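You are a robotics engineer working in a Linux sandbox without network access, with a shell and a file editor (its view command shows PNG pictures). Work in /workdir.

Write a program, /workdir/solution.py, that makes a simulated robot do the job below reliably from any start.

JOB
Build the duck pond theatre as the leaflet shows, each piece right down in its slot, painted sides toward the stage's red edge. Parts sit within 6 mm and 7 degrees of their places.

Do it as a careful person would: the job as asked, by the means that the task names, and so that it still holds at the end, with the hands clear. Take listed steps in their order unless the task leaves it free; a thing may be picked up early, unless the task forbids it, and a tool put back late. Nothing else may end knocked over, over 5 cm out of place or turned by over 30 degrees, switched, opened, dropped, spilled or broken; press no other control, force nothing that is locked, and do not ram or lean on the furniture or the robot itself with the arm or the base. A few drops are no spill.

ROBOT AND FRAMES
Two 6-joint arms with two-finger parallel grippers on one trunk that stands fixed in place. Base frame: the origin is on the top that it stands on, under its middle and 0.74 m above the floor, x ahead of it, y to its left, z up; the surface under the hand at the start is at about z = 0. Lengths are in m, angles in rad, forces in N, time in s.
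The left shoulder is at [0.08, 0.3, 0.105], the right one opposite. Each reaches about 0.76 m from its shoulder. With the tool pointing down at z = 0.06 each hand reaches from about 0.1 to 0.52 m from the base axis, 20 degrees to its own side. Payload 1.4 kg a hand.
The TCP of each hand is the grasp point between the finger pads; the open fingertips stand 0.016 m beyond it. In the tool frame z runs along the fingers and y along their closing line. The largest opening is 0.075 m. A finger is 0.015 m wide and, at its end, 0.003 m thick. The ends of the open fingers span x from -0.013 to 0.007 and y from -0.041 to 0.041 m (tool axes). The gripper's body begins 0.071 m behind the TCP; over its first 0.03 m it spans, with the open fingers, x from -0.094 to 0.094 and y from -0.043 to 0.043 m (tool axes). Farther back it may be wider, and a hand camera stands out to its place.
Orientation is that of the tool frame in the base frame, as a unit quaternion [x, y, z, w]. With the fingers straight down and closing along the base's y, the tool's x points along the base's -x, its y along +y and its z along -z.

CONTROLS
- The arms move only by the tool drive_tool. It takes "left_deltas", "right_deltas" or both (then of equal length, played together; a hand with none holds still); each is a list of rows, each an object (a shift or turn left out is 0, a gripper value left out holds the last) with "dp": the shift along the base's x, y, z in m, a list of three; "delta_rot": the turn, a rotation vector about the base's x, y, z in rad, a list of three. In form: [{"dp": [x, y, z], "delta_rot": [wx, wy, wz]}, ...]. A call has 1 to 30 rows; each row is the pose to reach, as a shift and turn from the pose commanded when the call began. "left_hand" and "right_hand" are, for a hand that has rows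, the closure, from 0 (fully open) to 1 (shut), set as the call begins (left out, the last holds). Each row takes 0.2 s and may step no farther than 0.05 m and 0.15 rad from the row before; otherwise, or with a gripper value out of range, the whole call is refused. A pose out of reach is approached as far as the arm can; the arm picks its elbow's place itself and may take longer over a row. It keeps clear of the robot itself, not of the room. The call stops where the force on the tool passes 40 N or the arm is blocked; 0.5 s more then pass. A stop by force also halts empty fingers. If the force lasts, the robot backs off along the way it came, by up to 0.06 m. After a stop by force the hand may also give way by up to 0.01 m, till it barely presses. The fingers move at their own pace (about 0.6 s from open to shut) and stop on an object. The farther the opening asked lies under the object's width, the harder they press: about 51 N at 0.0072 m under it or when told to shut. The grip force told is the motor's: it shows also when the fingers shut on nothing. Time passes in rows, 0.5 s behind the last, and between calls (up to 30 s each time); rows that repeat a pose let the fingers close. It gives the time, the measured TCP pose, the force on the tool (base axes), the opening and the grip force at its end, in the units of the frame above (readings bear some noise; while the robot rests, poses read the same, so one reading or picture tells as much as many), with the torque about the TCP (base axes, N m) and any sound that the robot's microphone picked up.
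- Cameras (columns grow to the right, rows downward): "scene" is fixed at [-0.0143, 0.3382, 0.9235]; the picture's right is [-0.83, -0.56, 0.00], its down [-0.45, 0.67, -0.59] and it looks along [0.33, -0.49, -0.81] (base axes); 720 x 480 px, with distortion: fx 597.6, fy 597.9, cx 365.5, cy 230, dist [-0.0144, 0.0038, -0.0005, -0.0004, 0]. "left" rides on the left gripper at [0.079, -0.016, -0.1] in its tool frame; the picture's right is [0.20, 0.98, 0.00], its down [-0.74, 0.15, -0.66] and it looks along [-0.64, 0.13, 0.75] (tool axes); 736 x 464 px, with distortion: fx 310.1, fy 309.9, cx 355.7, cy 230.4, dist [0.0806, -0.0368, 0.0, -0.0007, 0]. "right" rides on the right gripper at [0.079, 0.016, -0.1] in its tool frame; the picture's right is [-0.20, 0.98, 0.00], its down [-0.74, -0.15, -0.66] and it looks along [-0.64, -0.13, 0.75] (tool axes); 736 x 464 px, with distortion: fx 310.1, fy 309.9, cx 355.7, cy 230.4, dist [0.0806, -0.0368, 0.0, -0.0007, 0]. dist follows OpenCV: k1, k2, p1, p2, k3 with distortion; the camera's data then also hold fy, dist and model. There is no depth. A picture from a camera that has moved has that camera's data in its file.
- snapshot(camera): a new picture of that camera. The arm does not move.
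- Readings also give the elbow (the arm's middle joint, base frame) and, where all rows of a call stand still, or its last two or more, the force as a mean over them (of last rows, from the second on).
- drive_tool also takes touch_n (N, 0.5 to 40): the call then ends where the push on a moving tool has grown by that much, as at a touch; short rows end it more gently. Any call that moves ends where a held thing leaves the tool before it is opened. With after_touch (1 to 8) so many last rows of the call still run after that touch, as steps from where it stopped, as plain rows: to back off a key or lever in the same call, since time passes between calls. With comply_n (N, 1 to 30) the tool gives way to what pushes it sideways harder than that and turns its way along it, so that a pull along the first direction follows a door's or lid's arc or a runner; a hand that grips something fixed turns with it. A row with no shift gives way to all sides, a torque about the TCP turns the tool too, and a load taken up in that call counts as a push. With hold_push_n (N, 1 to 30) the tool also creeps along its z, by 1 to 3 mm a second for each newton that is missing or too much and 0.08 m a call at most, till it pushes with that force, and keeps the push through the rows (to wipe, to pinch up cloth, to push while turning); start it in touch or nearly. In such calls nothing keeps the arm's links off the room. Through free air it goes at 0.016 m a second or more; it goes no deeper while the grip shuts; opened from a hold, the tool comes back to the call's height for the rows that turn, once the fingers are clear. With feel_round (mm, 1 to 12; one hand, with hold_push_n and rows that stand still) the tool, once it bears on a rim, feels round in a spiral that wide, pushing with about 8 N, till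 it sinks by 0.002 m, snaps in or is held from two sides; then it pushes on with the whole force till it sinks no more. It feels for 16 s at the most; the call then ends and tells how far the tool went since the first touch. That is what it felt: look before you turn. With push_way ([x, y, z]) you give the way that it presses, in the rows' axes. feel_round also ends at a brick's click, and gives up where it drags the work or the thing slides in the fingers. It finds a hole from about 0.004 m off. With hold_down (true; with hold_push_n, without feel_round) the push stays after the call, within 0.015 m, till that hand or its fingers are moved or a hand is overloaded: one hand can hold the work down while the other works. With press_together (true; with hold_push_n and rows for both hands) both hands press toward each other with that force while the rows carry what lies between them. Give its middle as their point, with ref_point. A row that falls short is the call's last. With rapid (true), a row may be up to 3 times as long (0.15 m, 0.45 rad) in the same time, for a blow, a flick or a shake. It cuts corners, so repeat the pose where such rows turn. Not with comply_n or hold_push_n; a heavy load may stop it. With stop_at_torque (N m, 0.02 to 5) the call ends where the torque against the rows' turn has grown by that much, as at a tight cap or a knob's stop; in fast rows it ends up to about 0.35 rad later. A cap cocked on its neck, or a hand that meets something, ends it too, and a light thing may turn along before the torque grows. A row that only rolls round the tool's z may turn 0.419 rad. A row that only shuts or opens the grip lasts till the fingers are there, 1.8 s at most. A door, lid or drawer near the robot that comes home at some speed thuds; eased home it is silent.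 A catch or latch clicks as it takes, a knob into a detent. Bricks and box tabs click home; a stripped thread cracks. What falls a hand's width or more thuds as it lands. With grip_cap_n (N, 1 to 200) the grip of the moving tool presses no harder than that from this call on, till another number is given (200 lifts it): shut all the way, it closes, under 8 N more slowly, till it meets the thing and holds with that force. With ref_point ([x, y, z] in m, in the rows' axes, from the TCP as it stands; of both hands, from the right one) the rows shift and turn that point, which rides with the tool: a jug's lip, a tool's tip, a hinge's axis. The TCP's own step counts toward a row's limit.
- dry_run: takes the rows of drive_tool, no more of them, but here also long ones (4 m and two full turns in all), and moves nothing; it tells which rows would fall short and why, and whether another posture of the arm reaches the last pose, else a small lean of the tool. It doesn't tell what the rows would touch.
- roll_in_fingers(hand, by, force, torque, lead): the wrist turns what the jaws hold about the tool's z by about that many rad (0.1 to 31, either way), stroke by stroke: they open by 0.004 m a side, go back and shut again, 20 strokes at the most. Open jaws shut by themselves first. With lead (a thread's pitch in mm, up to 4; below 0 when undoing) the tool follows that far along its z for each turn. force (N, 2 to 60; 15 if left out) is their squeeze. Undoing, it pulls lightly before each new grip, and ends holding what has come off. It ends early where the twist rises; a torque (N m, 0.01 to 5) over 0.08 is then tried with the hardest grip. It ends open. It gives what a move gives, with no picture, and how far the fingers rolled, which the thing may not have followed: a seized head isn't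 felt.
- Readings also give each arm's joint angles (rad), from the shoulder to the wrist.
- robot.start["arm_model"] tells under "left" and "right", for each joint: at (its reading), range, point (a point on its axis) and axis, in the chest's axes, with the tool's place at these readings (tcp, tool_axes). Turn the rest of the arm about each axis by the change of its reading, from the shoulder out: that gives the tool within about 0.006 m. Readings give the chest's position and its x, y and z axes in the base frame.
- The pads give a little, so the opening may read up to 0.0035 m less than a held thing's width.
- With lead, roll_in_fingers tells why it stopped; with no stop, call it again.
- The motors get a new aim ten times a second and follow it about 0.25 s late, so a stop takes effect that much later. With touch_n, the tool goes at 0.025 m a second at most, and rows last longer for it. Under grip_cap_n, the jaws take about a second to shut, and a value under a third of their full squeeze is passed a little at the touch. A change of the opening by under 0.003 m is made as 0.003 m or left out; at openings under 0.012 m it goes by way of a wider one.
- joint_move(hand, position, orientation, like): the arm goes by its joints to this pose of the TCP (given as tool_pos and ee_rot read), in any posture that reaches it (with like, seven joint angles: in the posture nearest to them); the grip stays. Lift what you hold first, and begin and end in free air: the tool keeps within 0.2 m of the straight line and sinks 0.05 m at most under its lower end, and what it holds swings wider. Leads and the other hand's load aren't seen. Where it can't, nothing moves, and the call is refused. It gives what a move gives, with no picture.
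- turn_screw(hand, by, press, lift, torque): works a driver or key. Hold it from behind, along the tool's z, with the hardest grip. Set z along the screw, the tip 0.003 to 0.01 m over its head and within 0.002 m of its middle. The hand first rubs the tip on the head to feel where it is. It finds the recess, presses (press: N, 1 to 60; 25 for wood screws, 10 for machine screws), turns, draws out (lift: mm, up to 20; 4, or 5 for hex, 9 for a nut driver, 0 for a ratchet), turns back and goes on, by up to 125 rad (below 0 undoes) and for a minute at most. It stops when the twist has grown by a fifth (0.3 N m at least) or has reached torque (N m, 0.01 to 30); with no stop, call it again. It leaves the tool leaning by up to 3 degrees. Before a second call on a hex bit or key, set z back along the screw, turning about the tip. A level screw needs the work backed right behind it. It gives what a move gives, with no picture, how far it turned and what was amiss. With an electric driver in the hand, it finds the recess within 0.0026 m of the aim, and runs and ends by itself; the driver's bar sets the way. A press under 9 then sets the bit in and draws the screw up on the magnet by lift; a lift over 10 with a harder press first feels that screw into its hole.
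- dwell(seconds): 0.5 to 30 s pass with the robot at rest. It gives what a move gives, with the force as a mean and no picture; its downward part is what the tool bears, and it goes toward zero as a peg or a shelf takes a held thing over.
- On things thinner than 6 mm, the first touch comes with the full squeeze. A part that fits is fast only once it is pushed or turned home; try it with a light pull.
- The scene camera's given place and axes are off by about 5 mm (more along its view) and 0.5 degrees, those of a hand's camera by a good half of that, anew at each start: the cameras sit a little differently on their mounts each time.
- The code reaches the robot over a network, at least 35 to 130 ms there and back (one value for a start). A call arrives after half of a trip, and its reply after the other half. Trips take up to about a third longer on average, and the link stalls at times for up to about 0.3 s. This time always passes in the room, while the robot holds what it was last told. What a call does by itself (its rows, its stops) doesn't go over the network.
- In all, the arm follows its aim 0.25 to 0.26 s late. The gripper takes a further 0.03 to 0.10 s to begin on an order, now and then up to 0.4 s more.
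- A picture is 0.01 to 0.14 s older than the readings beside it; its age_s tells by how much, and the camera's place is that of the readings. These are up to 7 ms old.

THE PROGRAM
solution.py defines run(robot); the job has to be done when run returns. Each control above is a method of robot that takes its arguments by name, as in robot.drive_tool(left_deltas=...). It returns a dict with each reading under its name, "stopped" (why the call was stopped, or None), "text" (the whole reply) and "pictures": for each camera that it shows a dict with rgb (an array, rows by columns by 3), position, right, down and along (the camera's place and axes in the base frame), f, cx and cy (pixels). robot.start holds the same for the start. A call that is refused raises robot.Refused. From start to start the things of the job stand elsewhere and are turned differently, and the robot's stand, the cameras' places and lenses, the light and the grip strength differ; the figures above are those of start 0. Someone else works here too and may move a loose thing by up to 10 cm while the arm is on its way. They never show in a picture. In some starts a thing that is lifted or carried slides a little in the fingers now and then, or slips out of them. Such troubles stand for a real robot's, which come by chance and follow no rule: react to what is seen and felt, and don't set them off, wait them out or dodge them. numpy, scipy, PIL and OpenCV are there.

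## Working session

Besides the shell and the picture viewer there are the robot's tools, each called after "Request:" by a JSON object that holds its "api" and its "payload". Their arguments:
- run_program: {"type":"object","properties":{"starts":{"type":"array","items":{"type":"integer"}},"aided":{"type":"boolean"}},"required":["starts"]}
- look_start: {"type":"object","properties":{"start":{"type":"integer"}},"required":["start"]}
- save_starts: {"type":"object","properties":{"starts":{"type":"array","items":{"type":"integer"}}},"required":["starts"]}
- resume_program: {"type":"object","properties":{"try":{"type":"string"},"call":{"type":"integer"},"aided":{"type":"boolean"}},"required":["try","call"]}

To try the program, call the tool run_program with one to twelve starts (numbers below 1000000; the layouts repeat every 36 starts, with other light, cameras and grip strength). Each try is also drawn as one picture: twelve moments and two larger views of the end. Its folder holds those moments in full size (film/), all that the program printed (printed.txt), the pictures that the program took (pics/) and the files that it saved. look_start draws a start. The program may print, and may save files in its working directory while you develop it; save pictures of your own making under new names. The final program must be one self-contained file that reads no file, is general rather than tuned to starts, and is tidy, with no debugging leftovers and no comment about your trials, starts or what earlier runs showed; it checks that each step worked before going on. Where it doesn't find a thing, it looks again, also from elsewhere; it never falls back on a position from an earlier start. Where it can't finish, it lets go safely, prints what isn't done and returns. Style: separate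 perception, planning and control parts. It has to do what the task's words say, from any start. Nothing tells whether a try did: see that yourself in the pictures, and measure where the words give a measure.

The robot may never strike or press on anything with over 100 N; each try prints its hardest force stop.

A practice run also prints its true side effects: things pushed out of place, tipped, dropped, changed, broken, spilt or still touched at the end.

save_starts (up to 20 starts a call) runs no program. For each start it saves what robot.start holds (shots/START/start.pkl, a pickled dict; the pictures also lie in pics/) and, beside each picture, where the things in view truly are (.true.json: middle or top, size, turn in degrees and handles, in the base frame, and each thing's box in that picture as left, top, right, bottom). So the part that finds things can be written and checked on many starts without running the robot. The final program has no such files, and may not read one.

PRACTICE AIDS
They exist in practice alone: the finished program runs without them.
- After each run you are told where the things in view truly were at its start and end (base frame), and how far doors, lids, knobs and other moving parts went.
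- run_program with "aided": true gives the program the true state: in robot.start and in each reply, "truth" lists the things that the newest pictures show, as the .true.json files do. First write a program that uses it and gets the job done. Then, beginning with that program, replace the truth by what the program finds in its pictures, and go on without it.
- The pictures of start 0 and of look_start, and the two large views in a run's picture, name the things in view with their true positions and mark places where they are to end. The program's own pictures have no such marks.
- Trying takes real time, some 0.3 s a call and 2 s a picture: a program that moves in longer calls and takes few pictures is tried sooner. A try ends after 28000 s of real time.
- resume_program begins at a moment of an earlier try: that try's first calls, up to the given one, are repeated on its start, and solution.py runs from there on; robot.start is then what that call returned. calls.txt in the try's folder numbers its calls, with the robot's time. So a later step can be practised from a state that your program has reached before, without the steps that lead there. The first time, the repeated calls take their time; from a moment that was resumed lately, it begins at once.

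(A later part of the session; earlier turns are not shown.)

```bash
cd /workdir; cat src/p6_eyes.py
```

```text
# ======================================================================================
# Perception: the world as seen
# ======================================================================================


class Thing(Body):
    """A loose body, known to the belief by its name. Left to itself it rests with one of these leans."""

    def __init__(self, name, shape, leans, part=None):
        super().__init__(shape, np.eye(4))
        self.name, self.part, self.rests, self.lost = name, part, about(1, leans), False

    @property
    def middle(self):
        return carry(self.pose, (self.shape.low + self.shape.high) / 2)

    def outline(self, count):
        """So many points on its edges, in the board's frame."""
        return carry(self.pose, self.shape.some(count))


class World:
    """The board, the stage, the pieces and the room, in the board's frame."""
    IN_SLOT = spread(0.0002, 0.0005, 0.0002, 0.003, 0.012, 0.008)
    TIPPED = spread(0.0002, 0.0005, 0.0004, 0.003, 0.04, 0.008)
    BRUSHED = spread(0.0006, 0.0006, 0, 0, 0, 0.004)

    def __init__(self):
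        self.belief, kit = Belief(), kit_list()
        self.board, self.trunk = Body(board_shape(), np.eye(4)), Body(trunk_shape(), np.eye(4))
        self.rooms = {lost: Body(room_shape(lost), np.eye(4)) for lost in (False, True)}
        self.stage, self.leaflet = Thing("stage", stage_shape(kit), [0]), Thing("leaflet", leaflet_shape(), [LEAFLET_LEAN])
        self.pieces = {part.name: Thing(part.name, part.shape, [np.pi / 2, -np.pi / 2] + [0] * part.stands, part) for part in kit}
        self.things = [self.stage, self.leaflet, *self.pieces.values()]
        self.belief.reset("stage", 4 * self.BRUSHED, np.eye(4))
        self.belief.reset("leaflet", self.BRUSHED, pose((0.24, 0, 0), self.leaflet.rests[0]))
        self.leaflet.lost = True
        for part in kit:
            self.belief.reset(part.name, self.IN_SLOT + (4 * self.BRUSHED if part.rests_on else 0), part.rack)

    def update(self):
        self.trunk.pose = inverse(self.belief["board"])
        for thing in self.things:
            thing.pose = self.belief.where(thing.name)

    def bodies(self):
        self.update()
        return [self.board] + [thing for thing in self.things if not thing.lost]

    def obstacles(self):
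        """A lost thing counts where it was last thought to be."""
        self.update()
        return [self.rooms[self.leaflet.lost], self.trunk, self.board] + self.things

    def is_loose(self, thing):
        """Whether it is neither held nor in a slot."""
        racked = thing.part and not thing.part.stands and (np.abs(difference(thing.pose, thing.part.rack)) < [0.008] * 3 + [0.15] * 3).all()
        return not racked and self.belief.carriers[thing.name] is None

    def vagueness(self, thing, shift):
        """The covariance of a loose thing whose points are about so far off."""
        size, tilts = np.linalg.norm(thing.shape.high - thing.shape.low), thing.part is not None
        turns = spread(0, 0, 0, *(2 * shift / np.linalg.norm((thing.shape.high - thing.shape.low) * (1 - np.eye(3)), axis=1)))
        axes = block_diag(np.eye(3), thing.pose[:3, :3])
        covariance = spread(shift, shift, 0.4 * shift * tilts, 0, 0, 2 * shift / size) + tilts * axes @ turns @ axes.T
        return swung(covariance, thing.pose[:3, 3] - thing.middle)

    def is_built_in(self, body):
        return body in self.pieces.values() and not body.lost and "stage" in self.belief.lineage(body.name)

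    def touchy(self, piece):
        """The piece and those built in that tip at a touch."""
        return [each for each in self.pieces.values()
                if self.is_built_in(each) and (each is piece or each.shape.high[2] > 0.1 or each.part.rests_on)]

    def leaning(self, piece, lean):
        """The piece's seat when it, or what bears it, leans forward by this angle in the stage."""
        foot = pose((piece.part.seat[0, 3], 0, STAGE_TOP * MM))
        return self.belief.where("stage") @ foot @ pose(rotation=about(1, -lean)) @ inverse(foot) @ piece.part.seat

    def giving_way(self, body, piece, play):
        """The body as it stands once a hand at the piece's seat has brushed it aside in its slot."""
        side = np.sign(piece.part.seat[0, 3] - body.part.seat[0, 3]) if self.is_built_in(body) else 0
        return Body(body.shape, self.leaning(body, side * play)) if side else body

    def holder(self, piece):
        return self.belief.carriers[piece.name] if self.belief.carriers[piece.name] in HANDS else None

    def is_pinched(self, piece):
        """Whether a hand holds it by its faces."""
        return self.holder(piece) and abs(self.belief[piece.name][1, 0]) > 0.7

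    def held_by(self, hand):
        return next((piece for piece in self.pieces.values() if self.holder(piece) == hand), None)

    def bearers(self, piece):
        return [self.pieces[name] for name in piece.part.rests_on]

    def riders(self, piece):
        return [rider for rider in self.pieces.values() if self.belief.carriers[rider.name] == piece.name and not rider.lost]

    def goal(self, piece):
        """Where the piece belongs, given how the stage and the pieces that are to bear it stand now."""
        seat = piece.part.seat
        goal, bearers = self.belief.where("stage") @ seat, self.bearers(piece)
        places = [self.belief.where(bearer.name) @ inverse(bearer.part.seat) for bearer in bearers]
        if len(bearers) == 1:
            return pose((*(places[0] @ seat)[:2, 3], goal[2, 3]), goal[:3, :3])
        if len(bearers) == 2:
            ends = [carry(place, (*bearer.part.seat[:2, 3], seat[2, 3])) for place, bearer in zip(places, bearers)]
            across = ends[0] - ends[1]
            return pose((*np.mean(ends, 0)[:2], goal[2, 3]), about(2, np.arctan2(-across[0], across[1])))
        return goal

    def usual_places(self, thing):
        if thing is self.leaflet:
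            return [pose((0.235, y, 0), thing.rests[0]) for y in np.arange(-0.12, 0.121, 0.02)]
        return [thing.pose] + ([thing.part.rack, self.goal(thing)] if thing.part else [])

    def suppose(self, thing, frame, doubt):
        """Takes a thing to be at a pose in the board's frame; a loose one within about this distance."""
        self.belief.reset(thing.name, self.TIPPED, frame)
        if thing.part and self.is_seated(thing):
            self.belief.reset(thing.name, self.TIPPED, inverse(self.belief.frame(thing.part.carrier)) @ frame, thing.part.carrier)
        self.update()
        if self.is_loose(thing):
            self.belief.renew(thing.name, self.vagueness(thing, doubt))

    def offsets(self, piece):
        """How far the two ends of the piece's tabs are from where they belong."""
        ends = np.array([(0, 1, 0), (0, -1, 0)]) * piece.part.span
        return carry(self.belief.where(piece.name), ends) - carry(self.goal(piece), ends)

    def standoff(self, piece):
        """How far a piece that is to hang on its bearer is behind that, at the tip of its hook."""
        return carry(inverse(self.belief.where(piece.part.rests_on[0])) @ self.belief.where(piece.name), (0, 0, -HOOK_LENGTH * MM))[0]

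    def landmarks(self, piece):
        """What a camera should see while the piece goes in: the piece here and in its seat, and the two ends of that."""
        span, drop = piece.part.span, 0.03 * bool(piece.part.rests_on)
        ends = itertools.product([-0.012], np.add.outer((-span, span), (-0.005, 0.005)).ravel(), np.array([2, 4, 6, 8]) * MM - drop)
        return np.vstack([piece.outline(15), carry(self.goal(piece), np.vstack([piece.shape.some(20), *ends]))])

    def height(self, piece):
        return self.offsets(piece)[:, 2].max()

    def is_seated(self, piece, height=0.002):
        slant = np.linalg.norm(difference(self.belief.where(piece.name), self.goal(piece))[3:])
        return (np.abs(self.offsets(piece)) < (0.003, 0.003, height)).all() and slant < 0.11

    def overhang(self, piece):
        """How far leaning has taken the middle of a seated piece from its place."""
        middle = (piece.shape.low + piece.shape.high) / 2
        return abs(carry(inverse(self.leaning(piece, 0)) @ self.belief.where(piece.name), middle)[0] - middle[0])

    def is_done(self, piece):
        return self.is_built_in(piece) and self.is_seated(piece) and self.overhang(piece) < 0.0048

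    def unfinished(self):
        """The pieces that are not yet right: a held one first, then in the leaflet's order."""
        self.update()
        return sorted((piece for piece in self.pieces.values() if not self.is_done(piece)), key=lambda piece: not self.holder(piece))

    def jolt(self, thing):
        """The covariance of the jump that a thing makes when it slides in the fingers or is knocked."""
        if self.holder(thing):
            return self.belief.slip(thing.name, spread(0.005, 0, 0.005, 0, 0.07, 0))
        if self.is_loose(thing):
            return self.vagueness(thing, 0.005)
        return spread(0.0005, 0.001, 0.004, 0.04, 0.03, 0.01)

    def arm_balls(self, hand, q=None, gap=None):
        """The balls that fill an arm, as it stands or at other joint angles."""
        belief = self.belief
        return carry(belief.stand(hand), CHAINS[hand].balls(belief.joints(hand) if q is None else q, gap or belief.gaps[hand]))

    def read_balls(self, hand, q, gap=None):
        """The same balls in the base frame, where the robot takes them to be from its readings."""
        return CHAINS[hand].balls(q - self.belief.joint_errors(hand, q, np.zeros(6)), gap or self.belief.gaps[hand])


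class Eyes:
    """Takes pictures and corrects the belief by them."""
    CAMERA_NOISE = spread([0.0001] * 3, [0.0007] * 3)
    PIECE_NOISE = spread([0.00008] * 3, [0.0008] * 3)
    FAIR, GOOD, LEAD = 0.45, 0.55, 4

    def __init__(self, robot, world):
        self.robot, self.world, self.belief = robot, world, world.belief
        self.rng, self.last_view = np.random.default_rng(0), None

    def view(self, camera):
        view = View(self.robot.snapshot(camera=camera)["pictures"][camera])
        view.camera, self.last_view = camera, view
        return view

    def place(self, view):
        """Gives the view its camera's pose and marks what the arms hide."""
        view.pose, view.fingers = self.belief.where(view.camera), []
        view.cover[:] = np.inf
        for hand, chain in CHAINS.items():
            solid = np.ones(len(chain.radii), bool)
            if view.camera != "scene":
                solid[:len(chain.hand)] = chain.hand[:, 2] < (-0.05 if hand == view.camera else -0.04)
                view.fingers += finger_bodies(self.belief.tool(hand), self.belief.gaps[hand])
            balls = self.world.arm_balls(hand)
            solid &= np.linalg.norm(balls - view.pose[:3, 3], axis=1) > chain.radii + 0.03
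            view.cover_with(balls[solid], chain.radii[solid] + (0.005 if hand == view.camera else 0.008))

    def fit(self, view, targets, jolted=None, size=1):
        """Fits the targets to a view, perhaps allowing that one of them has jumped."""
        self.place(view)
        scene, things = self.world.bodies(), [target for target in targets if target is not self.world.board]
        rates, covariance = self.belief.rates([view.camera] + [thing.name for thing in things]), self.belief.covariance.copy()
        if jolted:
            block = self.belief.blocks[jolted.name]
            covariance[block, block] += size ** 2 * self.world.jolt(jolted)
        prior = rates @ covariance @ rates.T + block_diag(self.CAMERA_NOISE, *[self.PIECE_NOISE] * len(things))
        fit = Fit([view], targets, scene, [view, *things], prior)
        fit.hunt(self.rng)
        fit.refine()
        fit.evidence, fit.supports = (covariance, rates, prior), {target: fit.support(target) for target in targets}
        fit.leads = {target: count * (share - self.GOOD) for target, (count, share) in fit.supports.items()}
        fit.merit = sum((count * share + 6) / (count + 12) for count, share in fit.supports.values())
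        if jolted:
            fit.merit -= 0.05 + 4 / (fit.supports[jolted][0] + 12) if self.world.holder(jolted) else 0.2
        fit.jolted = jolted
        REPORT(fit, 0)
        return fit

    def best_fit(self, view, targets):
        """The plain fit, or one in which a target that fits poorly has jumped, if that is better by enough."""
        best = self.fit(view, targets)
        for target in sorted(targets, key=best.leads.get):
            loose = None if target is self.world.board else target
            for size in (1, 2.5):
                count, share = best.supports[target]
                if count > (60 if target is self.world.stage else 20) and share < (0.85 if loose and self.world.holder(loose) else 0.68):
                    best = max(best, self.fit(view, targets, loose, size), key=lambda fit: fit.merit)
        best.jolted and SAY("jolted", best.jolted.name)
        return best

    def take_in(self, fit):
        self.belief.covariance = fit.evidence[0]
        self.belief.absorb(*fit.evidence[1:], fit.root @ fit.state, fit.covariance())
        self.world.update()

    def examine(self, view, *things):
        """Corrects the belief by a picture, unless the camera itself seems out of place.
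        Tells of each thing that shows clearly enough whether it was there."""
        board, stage = self.world.board, self.world.stage
        targets, sight = list(dict.fromkeys([board] + [stage] * (not stage.lost) + list(things))), {}
        while targets:
            best = self.best_fit(view, targets)
            seen = [target for target in targets if best.leads[target] > self.LEAD]
            if (board in sight or stage in sight) and not (board in seen or (stage in seen and best.jolted is not stage)):
                break
            worst = min(targets, key=lambda target: (best.leads[target] > -self.LEAD, best.supports[target][1]))
            if best.leads[worst] > -self.LEAD:
                if seen:
                    self.take_in(best)
                sight.update(dict.fromkeys(seen, True))
                break
            sight[worst] = False
            targets.remove(worst)
        self.place(view)
        self.world.update()
        return sight

    def find(self, views, thing):
        """Looks for a thing all over some pictures and at its usual places. Tells in how many of them it is plain."""
        world, last, best = self.world, thing.pose, (self.LEAD, None)
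        thing.lost = True
        scene = [body for body in world.bodies() if not (thing is world.stage and world.is_built_in(body))]
        places = world.usual_places(thing)
        if thing is not world.leaflet:
            finder = Finder(views, thing.shape, scene, Ground([world.board, world.stage][:1 + bool(thing.part)]), self.rng)
            places += finder.proposals(thing.rests, 0.06 * bool(thing.part), 4)
        for frame, doubt in itertools.product(places, (0.003, 0.007)):
            world.suppose(thing, frame, doubt)
            rates = self.belief.rates([thing.name])
            fit = Fit(views, [thing], scene + [thing], [thing], rates @ self.belief.covariance @ rates.T + self.PIECE_NOISE)
            fit.hunt(self.rng)
            count, share = fit.refine().support()
            colours = 1 if thing is world.leaflet else finder.score(thing.pose[None])[0]
            SAY("proposal", thing.name, count, share, colours, thing.middle * 1000, turn_vector(thing.pose) * 57.3)
            best = max(best, (count * (share - self.FAIR) * np.clip(colours / 0.2, 0, 1), thing.pose, fit), key=lambda option: option[0])
        thing.lost = best[1] is None
        world.suppose(thing, last if thing.lost else best[1], 0.002)
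        return 0 if thing.lost else sum(count * (share - self.GOOD) > self.LEAD for count, share in (best[2].support(view=view) for view in views))

    def calibrate_mount(self, hand):
        """Finds where the camera sits on the hand from the outline of the fingers."""
        view, name = self.view(hand), (hand, "mount")
        fingers, chain = finger_bodies(np.eye(4), self.belief.gaps[hand]), CHAINS[hand]
        prior = self.belief.doubt(name) + 4 * self.CAMERA_NOISE
        best = None
        for _ in range(3):
            view.pose = self.belief[name]
            rear = chain.hand[:, 2] < -0.04
            view.cover_with(chain.hand_balls(self.belief.gaps[hand])[rear][:-7], chain.hand[rear, 3][:-7] + 0.01)
            fit = Fit([view], fingers, fingers, [view], prior)
            fit.hunt(self.rng)
            fit.refine()
            if best is None or fit.support()[1] > best.support()[1]:
                best = fit
            if best.support()[1] > 0.8:
                break
        REPORT(best, 0)
        if best.support()[1] > 0.55:
            self.belief.absorb(np.eye(len(self.belief.state))[self.belief.blocks[name]], prior, best.root @ best.state, best.covariance())
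        return best.support()[1] > 0.55

    def find_board(self, camera):
        """Finds the board anywhere on the table, first by its colours and then by its edges."""
        view = self.view(camera)
        if camera == "scene":
            self.belief.reset("scene", spread([0.006] * 3, [0.009] * 3), view.told)
        self.belief.reset("board", np.zeros((6, 6)), np.eye(4))
        self.place(view)
        above = np.array([0, 0, 50.0])
        rays = unit(np.array(list(itertools.product(np.arange(-0.135, 0.23, 0.012), np.arange(-0.405, 0.41, 0.015), [0]))) - above)
        reach, colours = trace(above, rays, [self.world.board, self.world.stage])
        spots = above + rays * np.minimum(reach, above[2])[:, None]
        soft = cv2.GaussianBlur(view.image, (0, 0), 2.5)
        centre, span = np.array([0.32, -0.1, 0.0]), np.array([0.16, 0.28, 0.3])
        for count in ((13, 23, 7), (7, 7, 7), (7, 7, 7)):
            guesses = centre + span * np.array(list(itertools.product(*(np.linspace(-1, 1, n) for n in count))))
            frames = pose(guesses * (1, 1, 0), about(2, guesses[:, 2]))
            centre, span = guesses[np.argmax([likeness(view, soft, carry(frame, spots), colours) for frame in frames])], 2.4 * span / count
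        self.belief.reset("board", spread(0.008, 0.008, 0.002, 0, 0, 0.025), pose(centre * (1, 1, 0), about(2, centre[2])))
        return self.examine(view).get(self.world.board, False)


def likeness(view, image, points, colours):
    """How well the colours of a picture at these points go with those expected."""
    shown = view.shows(points)
    if shown.sum() < 0.2 * len(points):
        return -1.0
    cells = view.project(points[shown]).astype(int)
    seen, expected = image[cells[:, 1], cells[:, 0]], colours[shown]
    seen, expected = seen - seen.mean(0), expected - expected.mean(0)
    return (seen * expected).sum() / np.sqrt((seen ** 2).sum() * (expected ** 2).sum() + 1)
```

```bash
cd /workdir; cat src/p7_plan.py
```

```text
# ======================================================================================
# Planning
# ======================================================================================


def other(hand):
    return HANDS[hand == "left"]


def nearest(bodies, centres, radii, horizon=0.04):
    """For each set of balls the least distance to the bodies, up to the horizon."""
    points, radii = centres.reshape(-1, 3).T.copy(), np.broadcast_to(radii, centres.shape[:-1]).ravel()
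    least = np.full(len(radii), horizon)

    def near(local, low, high, chosen):
        return np.maximum(low[:, None] - local, local - high[:, None]).max(0) - radii[chosen] < least[chosen]

    for body in bodies:
        local = body.pose[:3, :3].T @ (points - body.pose[:3, 3:])
        some = np.flatnonzero(near(local, body.shape.low, body.shape.high, np.s_[:]))
        for solid, box in zip(body.shape.solids, body.shape.boxes) if len(some) else ():
            few = some[near(local.take(some, 1), *box, some)]
            if len(few):
                least[few] = np.minimum(least[few], solid.distance(local.take(few, 1).T) - radii[few])
    return least.reshape(centres.shape[:-1]).min(-1)


def between(first, first_radii, second, second_radii):
    """The least distance between two sets of balls, or between those of each pair in two stacks of sets."""
    if first.ndim == 3:
        pairs = zip(first, np.broadcast_to(second, (len(first), *second.shape[-2:])))
        return np.array([between(a, first_radii, b, second_radii) for a, b in pairs])
    return ((cdist(first, second) - second_radii).min(1) - first_radii).min()


class Space:
    """The room that one arm has, with a certain gap between its fingers and perhaps a piece between them."""
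    LEAST_MARGIN = 0.045

    def __init__(self, world, hand, gap, held=None, grip=None, without=(), extra=(), alone=False):
        self.world, self.hand, self.chain, self.gap, self.stand = world, hand, CHAINS[hand], gap, world.belief.stand(hand)
        self.bodies = [*extra] + [body for body in world.obstacles() if body is not held and body not in without]
        self.load = None if held is None else carry(grip, held.shape.points[held.shape.rank < 0.12])
        self.errors = world.belief.joint_errors(hand, world.belief.readings[hand], np.zeros(6))
        self.rivals = []
        if not alone:
            self.beside(world.belief.joints(other(hand)))

    def beside(self, q, gap=None):
        """Keeps clear of the other arm at these joint angles, in truth and as the robot reckons it."""
        self.rivals.append((self.world.arm_balls(other(self.hand), q, gap), self.world.read_balls(other(self.hand), q, gap)))
        return self

    def near_seat(self, piece, play=SLOT_PLAY):
        self.bodies = [self.world.giving_way(body, piece, play) for body in self.bodies]
        return self

    def balls(self, q):
        return carry(self.stand, self.chain.balls(q, self.gap))

    def solve(self, tool):
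        return self.chain.solve(inverse(self.stand) @ tool)

    def tool(self, q):
        return self.stand @ self.chain.tool(q)

    def margin(self, q):
        return np.minimum(self.chain.margin(q), self.chain.margin(q - self.errors))

    def clearance(self, q):
        """For a stack of joint angles; where a joint is too near its limit there is none."""
        reached = self.margin(q) > self.LEAST_MARGIN
        result, q = np.full(len(q), -1.0), q[reached]
        if len(q):
            centres, radii = self.balls(q), self.chain.radii
            if self.load is not None:
                centres = np.concatenate([carry(self.tool(q), self.load), centres], 1)
                radii = np.r_[np.full(len(self.load), MM), radii]
            least = nearest(self.bodies, centres[:, :-5], radii[:-5])
            least = np.minimum(least, 2 * (between(centres[:, :-15], radii[:-15], centres[:, -9:], radii[-9:]) - 0.012))
            for true, read in self.rivals:
                apart = between(centres, radii, true, self.chain.berth)
                near = apart < 0.08
                reckoned = between(self.world.read_balls(self.hand, q[near], self.gap), self.chain.radii, read, self.chain.berth)
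                least[near] = np.min([least[near], apart[near], reckoned - 0.003], 0)
            result[reached] = least
        return result

    def line(self, tool, shift, step=0.004):
        """Joint angles along a straight shift of the tool."""
        count = int(np.ceil(np.linalg.norm(shift) / step))
        return self.solve(shifted(tool, np.linspace(0, 1, count + 1)[:, None] * shift))

    def way_out(self, tool):
        """The best straight shift in the plane of the pads that takes the fingers clear, and the clearance on it."""
        best = (-np.inf, None, -1)
        for angle in np.radians([0, 20, -20, 40, -40, 65, -65, 90, -90]):
            way = tool[:3, :3] @ (np.sin(angle), 0, -np.cos(angle))
            clearances = self.clearance(self.line(tool, 0.1 * way, 0.005))
            for end in range(3, len(clearances)):
                least = clearances[:end + 1].min()
                if clearances[end] > 0.0105 and least > -0.002:
                    score = min(least, 0.004) * 1000 - 0.4 * abs(angle) - 0.08 * end + 70 * min(clearances[end], 0.018)
                    best = max(best, (score, 0.005 * end * way, least), key=lambda option: option[0])
        return best[1:]


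class Router:
    """Finds paths in joint space that keep more room the farther they are from their ends."""
    ROOM = 0.018
    WEIGHTS = np.array([0.45, 0.45, 0.35, 0.26, 0.2, 0.12])

    def __init__(self, space, start, goal, rng):
        self.space, self.rng, self.ends = space, rng, np.array([start, goal])
        space.LEAST_MARGIN = min(space.LEAST_MARGIN, space.margin(self.ends).min() - 0.005)
        self.at_ends = np.maximum(space.clearance(self.ends), (-0.03, -0.004))

    def length(self, step):
        return np.linalg.norm(step * self.WEIGHTS, axis=-1)

    def free(self, a, b):
        q = np.linspace(a, b, int(self.length(b - a) / 0.006) + 2)
        needed = np.minimum(self.room, (self.at_ends - 0.0015 + 0.12 * self.length(q[:, None] - self.ends)).min(1))
        return all((self.space.clearance(q[part]) >= needed[part]).all() for part in (np.s_[3::6], np.s_[:]))

    def route(self):
        for self.room in (self.ROOM, self.ROOM / 2):
            path = list(self.ends) if self.free(*self.ends) else self._grown()
            if path:
                return self._shortened(path)
        return None

    def _roomier(self, q):
        """A short step from these joint angles that gains room and height."""
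        way, best = np.zeros(6), []
        for length, scatter in ((0.006, 1), (0.012, 0.3), (0.025, 0.2), (0.04, 0.12)):
            ways = unit(way + scatter * self.rng.normal(size=(60, 6)))
            nodes = q + length * ways / self.WEIGHTS
            gains = self.space.clearance(nodes) + 0.1 * self.space.tool(nodes)[:, 2, 3] + 0.04 * np.minimum(self.space.margin(nodes), 0.3)
            order = np.argsort(-gains)
            way, best = unit(ways[order[:4]].mean(0)), [nodes[order[0]]] + best
        return next((node for node in best if self.free(q, node)), q)

    def _grown(self):
        """Grows two trees from the ends till they meet: first out of the narrows, then at random."""
        chain = self.space.chain
        low, high = np.maximum(self.ends.min(0) - 0.8, chain.LOW), np.minimum(self.ends.max(0) + 0.8, chain.HIGH)
        trees = [[[end]] for end in self.ends]
        for attempt in range(700):
            grown, opposite = trees[attempt % 2], trees[1 - attempt % 2]
            if attempt < 10 or self.rng.random() < 0.05:
                branch = grown[-1] if attempt < 10 else grown[self.rng.integers(len(grown))]
                node = self._roomier(branch[-1])
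            else:
                aim = self.rng.uniform(low, high)
                branch = min(grown, key=lambda path: self.length(path[-1] - aim))
                node = branch[-1] + (aim - branch[-1]) * min(1, self.rng.uniform(0.04, 0.16) / self.length(aim - branch[-1]))
            if self.free(branch[-1], node):
                grown.append(branch + [node])
                meeting = min(opposite, key=lambda path: self.length(path[-1] - node))
                if self.free(node, meeting[-1]):
                    path = grown[-1] + meeting[::-1]
                    return path[::-1] if attempt % 2 else path
        return None

    def _shortened(self, path):
        kept, here = [path[0]], 0
        while here < len(path) - 1:
            here = next(k for k in range(len(path) - 1, here, -1) if k == here + 1 or self.free(path[here], path[k]))
            kept.append(path[here])
        return kept


class Grasp:
    """A hand, the tool's pose in the frame of the piece that it takes, and the piece's width there. If it takes
    the piece from the other hand, the offer is that arm's joint angles."""
    OPENING, RELEASE = 0.010, 0.005

    def __init__(self, hand, tool, width, opening=OPENING):
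        self.hand, self.tool, self.width, self.open_gap, self.offer = hand, tool, width, width + opening, None
        self.by_faces = abs(tool[0, 1]) > 0.7


def thickness(piece):
    return piece.shape.handle.high[2] - piece.shape.handle.low[2]


Pinches = collections.namedtuple("Pinches", "tools marks width")


def face_pinches(piece):
    """Poses of the tool that pinch the piece by its faces, with a mark for how well each holds it."""
    solid = piece.shape.handle
    step = np.clip((solid.high - solid.low)[:2] / 12, 0.003, 0.011)
    middle = (solid.high + solid.low) / 2
    offsets = [np.arange(-int(h / s), int(h / s) + 1) * s for h, s in zip((solid.high - solid.low)[:2] / 2, step)]
    spots = np.array([(middle[2], middle[0] + y, middle[1] + z) for y in offsets[0] for z in offsets[1]])
    tools, marks = [], []
    for side, tilt in itertools.product((1, -1), np.radians(np.arange(-170, 181, 10))):
        axes = about(0, tilt) @ np.array([[0, side, 0], [side, 0, 0], [0, 0, -1]])
        frames = pose(spots - axes @ PINCH, axes)
        cover = (solid.distance(carry(frames, PAD)) < -0.0008).mean(1)
        roots = carry(frames, [(x, 0, -0.055) for x in np.linspace(-0.09, 0.005, 12)])
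        kept = (cover > 0.45) & (piece.shape.distance(roots).min(1) > 0)
        mark = 4 * np.minimum(cover, 0.85) - 14 * np.abs(spots[:, 1]) - 3 * spots[:, 2] - 0.3 * min(tilt ** 2, 2)
        tools.append(frames[kept])
        marks.append(mark[kept])
    return Pinches(np.concatenate(tools), np.concatenate(marks), thickness(piece))


def askew(pinches):
    """The same pinches with the fingers leaning toward either face, which a loose piece follows as they shut."""
    leans = pose(PINCH, about(0, np.array([-0.25, -0.12, 0.12, 0.25]))) @ pose(-PINCH)
    return Pinches(np.concatenate([pinches.tools @ lean for lean in leans]), (pinches.marks - [[1], [0], [0], [1]]).ravel(), pinches.width)


def edge_pinches(piece, rng, count=30):
    """Sets of poses in which the fingertips pinch a lying piece from above by two opposite edges."""
    solid, down = piece.shape.solids[0], np.array([-np.sign(piece.pose[2, 0]), 0, 0])
    depth = solid.high[2] - solid.low[2]
    rim = np.insert(solid.outline, 0, solid.low[2] + depth / 2, 1)
    points, ways, _ = sampled(zip(rim, np.roll(rim, -1, 0)), 0.003)
    spans, normals = points - points[:, None], np.cross(ways, (1, 0, 0))
    widths, facing = np.linalg.norm(spans, axis=2), (unit(spans) * normals).sum(2)
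    facing = np.minimum(facing, facing.T)
    pairs = np.argwhere((facing > 0.93) & (widths > 0.01) & (widths < 0.06))
    flips, skews, tilts, reaches = np.array(list(itertools.product(
        (0, np.pi), np.linspace(-0.3, 0.3, 7), np.linspace(-0.8, 0.8, 9), (0.55 * depth, 0.78 * depth)))).T
    for first, second in rng.permutation(pairs)[:count]:
        middle, across, width = (points[first] + points[second]) / 2, unit(spans[first, second]), widths[first, second]
        axes = np.c_[np.cross(across, down), across, down] @ about(2, flips) @ about(0, skews) @ about(1, tilts)
        tips = middle + np.outer(reaches - depth / 2 - 0.005 * np.abs(np.sin(tilts)), down)
        bites = reaches - width / 2 * np.abs(skews)
        marks = 20 * facing[first, second] - 14 * abs(middle[1]) + 400 * np.minimum(bites, 0.006) - 3 * np.abs(skews) - np.abs(tilts)
        yield Pinches(pose(tips - axes @ FINGERTIP, axes)[bites > 0.002], marks[bites > 0.002], width)


class Station:
    """Where a hand takes a piece, or leaves it in its seat, with a mark for how well each grasp suits that."""

    def __init__(self, world, piece, hand, pinches, room, play, at_seat):
        rise, (tools, _, width) = piece.part.gate + 0.005, pinches
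        places = [world.goal(piece) @ piece.part.way_in(h) if at_seat else shifted(piece.pose, h * UP) for h in (0, rise)]
        self.tools, self.room, self.exits = places[0] @ tools, room, {}
        gap = width + (Grasp.RELEASE if at_seat else Grasp.OPENING)
        self.open = Space(world, hand, gap, without=[piece], alone=True)
        shut = Space(world, hand, width, without=[piece], alone=True)
        if at_seat:
            self.open.near_seat(piece, play), shut.near_seat(piece, play)
        low, high = (shut.solve(place @ tools) for place in places)
        margins = np.minimum(shut.margin(low), shut.margin(high))
        self.marks = np.full(len(tools), -np.inf)
        self.open.LEAST_MARGIN = shut.LEAST_MARGIN = 0.03 + 12 * room
        reached = np.flatnonzero(margins > shut.LEAST_MARGIN)
        for batch in np.array_split(reached, len(reached) // 200 + 1) if len(reached) else ():
            least = self.open.clearance(low[batch])
            batch, least = batch[least > room], least[least > room]
            least = np.minimum(least, shut.clearance(high[batch]))
            self.marks[batch] = np.where(least > room, 7 * np.minimum(margins[batch], 0.2) + 400 * np.minimum(least, 0.005), -np.inf)
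        self.open.bodies.append(Body(piece.shape, places[0]))

    def has_exit(self, index):
        if index not in self.exits:
            out, least = self.open.way_out(self.tools[index])
            self.exits[index] = out is not None and least > min(self.room - 0.001, 0.001)
        return self.exits[index]


def can_set_in(world, piece):
    """Whether the hand that holds the piece can bring it to its seat as it is held now."""
    held = Pinches(inverse(world.belief[piece.name])[None], 0, thickness(piece))
    return world.is_pinched(piece) and np.isfinite(Station(world, piece, world.holder(piece), held, -0.0015, SLOT_PLAY, True).marks[0])


def find_offer(world, piece, give, take, rng):
    """Joint angles at which one hand holds the piece out for the other, or None."""
    grasps, radii, berth = (give, take), CHAINS[give.hand].radii, CHAINS[give.hand].berth
    giver = Space(world, give.hand, give.open_gap, piece, inverse(give.tool), alone=True)
    taker = Space(world, take.hand, take.open_gap, without=[piece], alone=True)
    spots = carry(world.trunk.pose, rng.uniform((0.15, -0.2, 0.18), (0.45, 0.2, 0.45), (6000, 3)))
    frames = pose(spots, Rotation.from_quat(rng.normal(size=(len(spots), 4))).as_matrix())
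    for _ in range(4):
        margins = np.min([space.margin(space.solve(frames @ grasp.tool @ pose((0, 0, back))))
                          for space, grasp in zip((giver, taker), grasps) for back in (0, -0.05)], 0)
        order = np.argsort(frames[:, 2, 3] - 2 * np.minimum(margins, 0.25))[:60]
        frames, margins = frames[order[margins[order] > 0]], margins[order[margins[order] > 0]]
        if len(frames) == 0:
            return None
        q = giver.solve(frames @ give.tool), taker.solve(frames @ take.tool)
        read = [world.read_balls(grasp.hand, angles, grasp.open_gap) for grasp, angles in zip(grasps, q)]
        room = np.min([giver.clearance(q[0]) - 0.022, taker.clearance(q[1]) - 0.022, 0.1 * margins,
                       between(giver.balls(q[0]), radii, taker.balls(q[1]), berth), between(read[0], radii, read[1], berth)], 0)
        best = np.argsort(-room)[:15]
        for k in best[room[best] > 0.008][:2]:
            sides = [Space(world, grasp.hand, grasp.open_gap, without=[piece], extra=[Body(piece.shape, frames[k])],
                           alone=True).beside(rival[k], max(give.open_gap, take.open_gap)) for grasp, rival in zip(grasps, q[::-1])]
            if all(side.way_out(frames[k] @ grasp.tool)[1] > 0.002 for side, grasp in zip(sides, grasps)):
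                return q[0][k]
        frames = np.repeat(frames[best], 100, 0)
        frames = pose(frames[:, :3, 3] + rng.normal(0, 0.03, (len(frames), 3)),
                      Rotation.from_rotvec(rng.normal(0, 0.2, (len(frames), 3))).as_matrix() @ frames[:, :3, :3])
    return None


def rooms_between(firsts, seconds):
    """For each pair of grasps from the two lists, about how far apart the hands are while both hold the piece."""
    chain = CHAINS[firsts[0].hand]
    few = np.r_[0:len(chain.hand):5, -9:-5]
    a, b = (np.array([carry(g.tool, CHAINS[g.hand].hand_balls(g.open_gap)[few]) for g in grasps]) for grasps in (firsts, seconds))
    radii = chain.hand[few, 3]
    gaps = (cdist(balls, b.reshape(-1, 3)).reshape(len(few), len(b), -1) - radii[:, None, None] for balls in a)
    return np.array([(gap.min(0) - radii).min(1) for gap in gaps]) - 0.01


class GraspPlanner:
    """Finds the shortest chain of grasps, from hand to hand, that takes a piece to its seat."""

    def __init__(self, world, piece, rng, room, play):
        self.world, self.piece, self.rng, self.holder = world, piece, rng, world.holder(piece)
        self.faces = face_pinches(piece)
        self.station = functools.partial(Station, world, piece, room=room, play=play)
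        self.goals = {hand: self.station(hand, self.faces, at_seat=True) for hand in HANDS}

    def direct(self):
        """A grasp that serves from where the piece stands to its seat."""
        starts = {hand: self.station(hand, self.faces, at_seat=False) for hand in HANDS if not self.holder}
        options = [(self.faces.marks[k] + both[k], hand, k) for hand in starts
                   for both in [np.minimum(starts[hand].marks, self.goals[hand].marks)] for k in np.flatnonzero(np.isfinite(both))]
        for _, hand, k in sorted(options, reverse=True)[:60]:
            if starts[hand].has_exit(k) and self.goals[hand].has_exit(k):
                return Grasp(hand, self.faces.tools[k], self.faces.width)
        return None

    def indirect(self, *choices):
        """The next grasp of the best chain with one or two changes of hand. A piece that is not held yet
        is taken by one of these sets of pinches."""
        if self.holder:
            held = Grasp(self.holder, inverse(self.world.belief[self.piece.name]), self.world.belief.gaps[self.holder])
            held.mark, held.has_exit = 0, lambda: True
            firsts = {self.holder: [held]}
        else:
            firsts = {hand: [grasp for pinches in choices for grasp in
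                             self._some(hand, pinches, self.station(hand, pinches, at_seat=False), 400 // len(choices))] for hand in HANDS}
        lasts = {hand: self._some(hand, self.faces, self.goals[hand], 80) for hand in HANDS}
        short = [chain for hand in firsts for chain in self._chains(firsts[hand], lasts[other(hand)])]
        long = (chain for hand in firsts for chain in self._chains(firsts[hand], self._some(other(hand), self.faces, None, 300), lasts[hand]))
        for chains in (short, long):
            chains = (grasps for _, grasps in sorted(chains, key=lambda chain: -chain[0]) if grasps[0].has_exit() and grasps[-1].has_exit())
            for grasps in itertools.islice(chains, 15):
                offers = (find_offer(self.world, self.piece, *pair, self.rng) for pair in zip(grasps, grasps[1:]))
                grasps[1].offer = next(offers)
                if grasps[1].offer is not None and all(offer is not None for offer in offers):
                    return grasps[1] if self.holder else grasps[0]
        return None

    def _some(self, hand, pinches, station, count):
        """A varied choice among the pinches that suit a station, or among all."""
        marks, grasps = pinches.marks + (station.marks if station else 0), []
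        for k in np.argsort(-marks - 1.5 * self.rng.gumbel(size=len(marks)))[:min(count, np.isfinite(marks).sum())]:
            grasps.append(Grasp(hand, pinches.tools[k], pinches.width))
            grasps[-1].mark, grasps[-1].has_exit = marks[k], functools.partial(Station.has_exit, station, k)
        return grasps

    def _chains(self, firsts, seconds, thirds=None):
        """For each second grasp, a first and perhaps a third that go well with it, and the chain's mark."""
        sides = [firsts] if thirds is None else [firsts, thirds]
        if not seconds or not all(sides):
            return []
        marks, partners = np.array([grasp.mark for grasp in seconds]), []
        for side in sides:
            rooms = rooms_between(seconds, side)
            fits = np.where(rooms > 0.005, 150 * np.minimum(rooms, 0.035), -np.inf) + [grasp.mark for grasp in side]
            fits = fits + 0.4 * self.rng.gumbel(size=fits.shape)
            marks = marks + fits.max(1)
            partners.append([side[k] for k in fits.argmax(1)])
        return [(mark, (first, second, *third)) for mark, second, first, *third in zip(marks, seconds, *partners) if np.isfinite(mark)]


def choose_grasp(world, piece, rng):
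    """The next grasp on the piece's way: roomy rather than tight, by one hand rather than by two, and square
    on its faces rather than askew or by its edges."""
    planners = []
    for room, play in ((0.0025, 0), (0.001, SLOT_PLAY / 3), (0.0005, 0.8 * SLOT_PLAY)):
        planners.append(GraspPlanner(world, piece, rng, room, play))
        if grasp := planners[-1].direct():
            return grasp
    faces = planners[0].faces
    for choices in [[faces]] + world.is_loose(piece) * [[askew(faces)], list(edge_pinches(piece, rng))]:
        if grasp := planners[0].indirect(*choices) or planners[2].indirect(*choices):
            return grasp
    return None


def choose_steadying(world, piece):
    """A grasp whose wide open fingers go round the top of a leaning piece and close where it would stand upright."""
    (tools, _, width), opening = face_pinches(piece), 0.028
    heights = carry(tools, PINCH[None])[:, 0, 2]
    places = world.leaning(piece, 0) @ tools[heights > heights.max() - 0.02]
    options = []
    for hand in HANDS:
        space = Space(world, hand, width + opening, alone=True)
        q = space.solve(places)
        free = Space(world, hand, width + opening, without=[piece], alone=True).clearance(q)
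        marks = 7 * np.minimum(space.margin(q), 0.2) + 100 * np.minimum(free, 0.015) - 5 * np.abs(places[:, 1, 3])
        options += [(marks[k], space, places[k]) for k in np.flatnonzero((free > 0.005) & (space.clearance(q) > 0.001))]
    for _, space, tool in sorted(options, key=lambda option: -option[0])[:40]:
        if space.way_out(tool)[1] > 0.001:
            return Grasp(space.hand, inverse(piece.pose) @ tool, width, opening)
    return None


def choose_rest(space, rng):
    """A pose of the tool at which its load and it are as low as can be, 0.02 m over a bare part of the table."""
    tools = space.tool(rng.uniform(space.chain.LOW, space.chain.HIGH, (20000, 6)))
    points = carry(tools, np.r_[space.load[::8], space.chain.hand_balls(space.gap)[::8]])
    tools = shifted(tools, np.outer(0.025 - points[..., 2].min(1), UP))
    heights = carry(tools, space.load[::8])[..., 2].mean(1)
    order = np.argsort(heights)
    order = order[(space.margin(space.solve(tools[order])) > 0.15) & (np.abs(tools[order, :2, 3]) < (0.25, 0.5)).all(1)][:600]
    free = order[space.clearance(space.solve(tools[order])) > 0.016]
    return tools[free[0]] if len(free) else None


def choose_view(world, space, hand, points, facing, rng, distance=0.15, room=0.02):
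    """Joint angles from which the hand's camera sees the points best: from the side they face, and from no
    nearer than the distance."""
    chain, mount, target, here = space.chain, world.belief[hand, "mount"], points.mean(0), world.belief.joints(hand)
    scene, rival = world.bodies(), world.arm_balls(other(hand))

    def framed(local):
        slopes = local[..., :2] / np.maximum(local[..., 2:], 1e-3)
        return np.minimum(1.05 - np.abs(slopes[..., 0]), np.minimum(slopes[..., 1] + 0.68, 0.6 * np.abs(slopes[..., 0]) - 0.05 - slopes[..., 1]))

    def share_seen(camera):
        eye = camera[:3, 3]
        lengths, rays = np.linalg.norm(points - eye, axis=1), unit(points - eye)
        seen = (trace(eye, rays, scene, 0.3 * MM)[0] > lengths - MM) & (framed(rays @ camera[:3, :3]) > 0)
        along = np.clip((rival - eye) @ rays.T, 0, lengths)
        gaps = np.linalg.norm(eye + along[..., None] * rays - rival[:, None], axis=2)
        return (seen & (gaps > chain.radii[:, None]).all(0)).mean()

    q, best = rng.uniform(chain.LOW, chain.HIGH, (30000, 6)), []
    q[:, 0] = rng.uniform(-1.3, 1.7, len(q))
    for scatter in (0.25, 0.12, 0.06):
        cameras = space.tool(q) @ mount
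        offsets = cameras[:, :3, 3] - target
        lengths = np.linalg.norm(offsets, axis=1)
        scores = np.log(np.maximum(offsets @ unit(np.asarray(facing, float)), 1e-3) / lengths) - np.abs(np.log(lengths / distance))
        scores += 4 * np.minimum(framed(carry(inverse(cameras), points[::len(points) // 7 + 1])), 0.2).mean(1)
        scores += 3 * np.minimum(np.sin(q[:, 4]), 0.6) - 0.06 * np.linalg.norm(q - here, axis=1)
        order = np.flatnonzero((space.margin(q) > 0.08) & (cameras[:, 2, 3] > 0.05) & (offsets[:, 2] > 0.01))
        order = order[np.argsort(-scores[order])][:300]
        order = order[space.clearance(q[order]) > room][:25]
        best = sorted(best + [(scores[k] + 3 * share_seen(cameras[k]), q[k]) for k in order], key=lambda option: -option[0])[:5]
        if not best:
            return None
        q = np.vstack([angles + rng.normal(0, scatter, (500, 6)) for _, angles in best])
    return best[0][1]
```

```bash
cd /workdir; cat src/p8_control.py; cat dev/t72.py dev/replay.py
```

```text
# ======================================================================================
# Control
# ======================================================================================


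class Trouble(Exception):
    """A step did not work."""


def damped_step(rates, wanted, chosen):
    """The step of the chosen joints that comes nearest to the wanted change."""
    rates = rates * chosen
    return np.linalg.solve(rates.T @ rates + 1e-4 * np.eye(6), rates.T @ wanted)


class Arm:
    """Drives one arm. A moving joint trails its command by a lead that grows with its load. A resting joint sticks
    till the command is half as far ahead again, so small steps are made by swings that fade out round the aim."""
    LEAD = np.array([0.0045, 0.003, 0.013, 0.008, 0.008, 0.0085])
    LEAD_PER_LOAD = np.array([0, 0.0018, 0, 0.008, 0.018, 0])
    BIAS = np.array([0, -0.002, -0.002, -0.0023, -0.0007, 0])
    SWINGS = np.repeat([1.9, -1.7, 1.5, -1.3, 1.1, -0.9], 2)
    SHOULDER = np.eye(6)[1]

    def __init__(self, robot, hand, belief):
        self.robot, self.hand, self.belief, self.chain = robot, hand, belief, CHAINS[hand]
        belief.note(robot.start)
        self.command, self.adrift, self.way_back = self.reading, True, []
        self.extra = {way: np.zeros(6) for way in (1, 0, -1)}

    @property
    def reading(self):
        return self.belief.readings[self.hand]

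    @property
    def gap(self):
        return self.belief.gaps[self.hand]

    @property
    def tool(self):
        return self.belief.tool(self.hand)

    def _friction(self, q):
        return self.LEAD + self.LEAD_PER_LOAD * np.abs(self.chain.load(q))

    def _lead(self, q, ways):
        return self.BIAS + ways * self._friction(q) + np.abs(ways) * np.where(ways > 0, self.extra[1], self.extra[-1])

    def _learn(self, ways):
        """Corrects the leads of the joints that have just moved freely these ways."""
        surprise = self.command - self.reading - self._lead(self.reading, ways)
        for way in (1, -1):
            self.extra[way] += 0.4 * np.where(ways == way, np.clip(surprise, -0.006, 0.006), 0)

    def anchor(self):
        """Makes the present pose the commanded one, which the robot does not tell. Near the other arm it may refuse."""
        q = np.clip(self.reading, self.chain.LOW + 0.01, self.chain.HIGH - 0.01)
        tool = self.chain.tool(q)
        with contextlib.suppress(self.robot.Refused):
            self.belief.note(self.robot.joint_move(hand=self.hand, position=tool[:3, 3].tolist(), like=np.insert(q, 2, 0).tolist(),
                                                   orientation=Rotation.from_matrix(tool[:3, :3]).as_quat().tolist()))
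            self.command, self.adrift = q, False

    def send(self, commands, **options):
        """Plays commanded joint angles, one set a row; a step that is too long for a row takes several."""
        rows = [self.command]
        for q in np.clip(commands, self.chain.LOW + 0.004, self.chain.HIGH - 0.004):
            step = difference(self.chain.tool(q), self.chain.tool(rows[-1]))
            count = int(max(np.linalg.norm(step[:3]) / 0.044, np.linalg.norm(step[3:]) / 0.135)) + 1
            rows += list(np.linspace(rows[-1], q, count + 1)[1:])
        for first in range(1, len(rows), 30):
            part, origin = rows[first:first + 30], self.chain.tool(self.command)
            steps = [difference(tool, origin) for tool in self.chain.tool(part)]
            deltas = [{"dp": step[:3].tolist(), "delta_rot": step[3:].tolist()} for step in steps]
            reply = self.robot.drive_tool(**{self.hand + "_deltas": deltas}, **options)
            self.belief.note(reply)
            if reply["stopped"] or "out of reach" in reply["text"]:
                self.command, self.adrift = self.reading, True
                self.way_back = rows[np.linalg.norm(np.array(rows) - self.reading, axis=1).argmin()::-1]
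                raise Trouble("the %s arm stopped: %s" % (self.hand, reply["stopped"] or "out of reach"))
            self.command = part[-1]

    def back_off(self):
        """After a stop, goes back a little along the way it came."""
        rows, self.way_back = self.way_back, []
        here = self.chain.tool(self.reading)[:3, 3]
        rows = list(itertools.takewhile(lambda q: np.linalg.norm(self.chain.tool(q)[:3, 3] - here) < 0.05, rows))
        if rows:
            self.send(rows)

    def grip(self, gap, rows=4, force=200):
        self.send([self.command] * rows, grip_cap_n=force, **{self.hand + "_hand": float(np.clip(1 - gap / WIDEST_GAP, 0, 1))})

    def travel(self, space, path):
        """Follows a path of true joint angles, slowly where there is little room."""
        self.extra = {way: 0.6 * extra for way, extra in self.extra.items()}
        rows = []
        for a, b in zip(path, path[1:]):
            q = np.linspace(a, b, 60)
            tools = self.chain.tool(q)
            shift = np.linalg.norm(np.diff(tools[:, :3, 3], axis=0), axis=1)
            swing = np.linalg.norm(np.diff(tools[:, :3, :3], axis=0), axis=(1, 2)) / np.sqrt(2)
            pace = np.clip(0.9 * minimum_filter1d(space.clearance(q), 9)[1:], 0.007, 0.032)
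            times = np.r_[0, np.cumsum(np.maximum(shift, 0.26 * swing) / pace)]
            marks = np.interp(np.linspace(0, times[-1], int(times[-1]) + 2)[1:], times, np.linspace(0, 1, 60))
            q, ways = a + (b - a) * np.r_[marks, 1, 1][:, None], np.sign(b - a)
            rows += list(q - self.belief.joint_errors(self.hand, q, ways) + self._lead(q, ways))
        self.send(rows + rows[-1:])
        self.belief.ways[self.hand] = ways

    def glide(self, tool, pace=0.006):
        """Moves the tool in a straight line to a pose in the board's frame. Tells the ways of the joints that slid."""
        start, before = self.tool, self.reading
        step = difference(tool, start)
        count = int(max(np.linalg.norm(step[:3]), 0.2 * np.linalg.norm(step[3:])) / pace) + 1
        line = np.array([nudged(start, step * part) for part in np.linspace(0, 1, count + 1)])
        path = self.chain.solve(inverse(self.belief.stand(self.hand)) @ line)
        if np.isnan(path).any():
            raise Trouble("the %s arm does not reach" % self.hand)
        ways, rows = self.belief.ways[self.hand].copy(), []
        moving = np.abs(path - path[0]).max(0) > 0.15 * self._friction(before)
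        for last, q in zip(path, path[1:]):
            ways = np.where(moving & (np.abs(q - last) > 1e-4), np.sign(q - last), ways)
            aim = q - self.belief.joint_errors(self.hand, q - (path[0] - before), ways)
            rows.append(np.where(moving, aim + self._lead(aim, np.sign(ways)), before + self.BIAS))
        self.send([rows[0] - 0.8 * moving * (path[1] - path[0])] + rows + rows[-1:] * 2)
        return np.where(moving & (ways * (self.reading - before) > 0.004), np.sign(ways), 0)

    def rates(self, point):
        """How a frame that rides with the tool shifts and turns with each joint, in the board's frame."""
        q, stand = self.belief.joints(self.hand), self.belief.stand(self.hand)
        moved = stand @ self.chain.tool(q + 1e-5 * np.eye(6)) @ point
        return np.array([difference(frame, self.tool @ point) for frame in moved]).T / 1e-5

    def trim(self, aim, weights, point=np.eye(4)):
        """One correction of a frame that rides with the tool: a glide if it is far from the aim, else a small step
        by as few joints as serve."""
        miss = difference(self.tool @ point, aim)
        if np.linalg.norm(weights @ miss) > 0.006:
            self._learn(self.glide(aim @ inverse(point)))
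            SAY("settle", difference(self.tool @ point, aim), "glide")
            return
        rates, friction, wanted = self.rates(point), self._friction(self.reading), -weights @ miss
        weighted = weights @ rates
        scatter = np.square(0.16 * friction * np.linalg.norm(weighted, axis=0)) + (0.005 * friction) ** 2
        steps = [damped_step(weighted, wanted, np.array(chosen)) for chosen in itertools.product((0, 1), repeat=6)][1:]
        step = min(steps, key=lambda s: np.square(weighted @ s - wanted).sum() + scatter[s != 0].sum() + 3e-4 * s @ s)
        swing = (step != 0) * friction * np.where(np.abs(rates[2]) > 0.1, np.sign(rates[2]), np.sign(step))
        ways = np.where(step == 0, self.belief.ways[self.hand], 0)
        middle = self.belief.joints(self.hand) + step - self.belief.joint_errors(self.hand, self.reading, ways)
        self.send(middle + self.BIAS + (step != 0) * self.extra[0] + np.r_[self.SWINGS, 0][:, None] * swing)
        self.extra[0] += 0.4 * (step != 0) * np.clip(middle - self.reading, -0.005, 0.005)
        self.belief.shake(self.hand, ways, step != 0)
        SAY("settle", difference(self.tool @ point, aim), "%.2f>%.2f" % (np.linalg.norm(wanted) / MM, np.linalg.norm(weights @ difference(self.tool @ point, aim)) / MM), step / MM)

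    def settle(self, aim, weights, tolerance, tries):
        for _ in range(tries):
            if np.linalg.norm(weights @ difference(self.tool, aim)) > tolerance:
                self.trim(aim, weights)

    def plunge(self, angle):
        """Lowers the tool by the shoulder alone, so that it keeps to one arc however the joint slips."""
        rest, lead = self.reading + self.BIAS, self._friction(self.reading)
        self.send(rest + self.SHOULDER * (lead + angle * np.array([0, 0.4, 0.7, 1, 1])[:, None]))
from replay import *
import copyreg
def cached(run,st,upto):
    fn='/tmp/rv_%d_%d_%d.pkl'%(run,st,upto)
    if not os.path.exists(fn):
        w,e,V=replay(run,st,upto)
        out={}
        for n,v in V.items():
            d=dict(v.__dict__); d['image']=v.image.astype(np.uint8); d['_slopes']={}; d['fingers']=[(1 if f.shape is FINGER_SHAPES[1] else -1,f.pose) for f in v.fingers]; d.pop('scene'); d.pop('sight'); out[n]=d
        pickle.dump((w.belief.__dict__,out),open(fn,'wb'))
    be,out=pickle.load(open(fn,'rb')); w=World(); w.belief.__dict__.update(be); w.update(); V={}
    for n,d in out.items():
        v=V[n]=View.__new__(View); v.__dict__.update(d); v.image=v.image.astype(np.float32); v.fingers=[Body(FINGER_SHAPES[s],p) for s,p in d['fingers']]
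    return w,Eyes(None,w),V
L=[]; F=[]
lib.SAY=lambda *a:L.append(a)
_p=Finder.proposals
def spy(s,*a):
    r=_p(s,*a); F[:]=[(s,r)]; return r
Finder.proposals=spy
def picture():
    s,r=F[-1]; out=[]
    for c in s.clues:
        im=np.clip(c.view.image,0,255).astype(np.uint8).copy()
        for f,col in list(zip(r,((255,0,255),(0,255,255),(255,255,0),(0,0,255))))[::-1]:
            for p in c.view.project(carry(f,s.shape.some(200))): cv2.circle(im,tuple(np.round(p).astype(int)),0,col,-1)
        g=c.gains.max(0).reshape(c.size[::-1]); g=cv2.resize(np.dstack([np.clip(g*400,0,255)]*3),im.shape[1::-1],interpolation=0).astype(np.uint8)
        out.append(np.hstack([im[::-1,::-1],g[::-1,::-1]]))
    return grid(out[:4],1)
def tryfind(e,views,th,tag=''):
    t=time.time(); L.clear(); k=e.find(views,th); P=sorted([x for x in L if x[0]=='proposal'],key=lambda x:-x[2]*(x[3]-.45))
    print(tag,th.name,k,'%.0fs'%(time.time()-t),((th.pose[:3,3] if th.name=='leaflet' else th.middle)*1000).round(1),(turn_vector(th.pose)*57.3).round(),' '.join('%d/%.2f/%.2f'%x[2:5] for x in P if x[3]>0.25)[:110],flush=True); return k
if __name__=='__main__':
  for st in map(int,sys.argv[1:]):
    w,e,V=cached(19,st,45); N=sorted(V); print(st,N)
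    for use in (N[:1],N[:7]): tryfind(e,[V[n] for n in use],w.leaflet,use)
    a=w.pieces['arch']
    for use in (N[:1],N[:7],N[:1]+N[7:9]):
        w.suppose(a,a.part.rack,.002); tryfind(e,[V[n] for n in use],a,use)
    save('a%d'%st,picture())
import sys; sys.path.insert(0,'/workdir/dev')
import lib
from lib import *
lib.SAY=lambda *a:0
def replay(run,st,upto,setup=None):
    f=sorted(glob.glob('/workdir/runs/%03d_start%s'%(run,st)))[0]; d=pickle.load(open(f+'/log.pkl','rb'))
    pics={v['n']:v['pic'] for v in d['views']}; mount={v['n'] for v in d['views'] if v['targets']==[None,None]}
    class R:
        def snapshot(s,camera): return {'pictures':{camera:dict(pics[s.n],rgb=cv2.imread(f+'/fits/%04d.png'%s.n)[...,::-1])}}
    r=R(); w=World(); e=Eyes(r,w); first=next(x[2] for x in d['log'] if x[0]!='snapshot'); w.belief.note(first); views={}
    if setup: setup(w)
    for n,(name,kw,rep) in enumerate(d['log'][:upto],1):
        r.n=n
        if name!='snapshot': w.belief.note(rep)
        elif n==1: e.find_board('scene')
        elif n in mount: e.calibrate_mount(kw['camera'])
        elif n in pics: v=views[n]=e.view(kw['camera']); v.sight=e.examine(v); v.scene=e.place(v)
    FITS.clear()
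    return w,e,views
```

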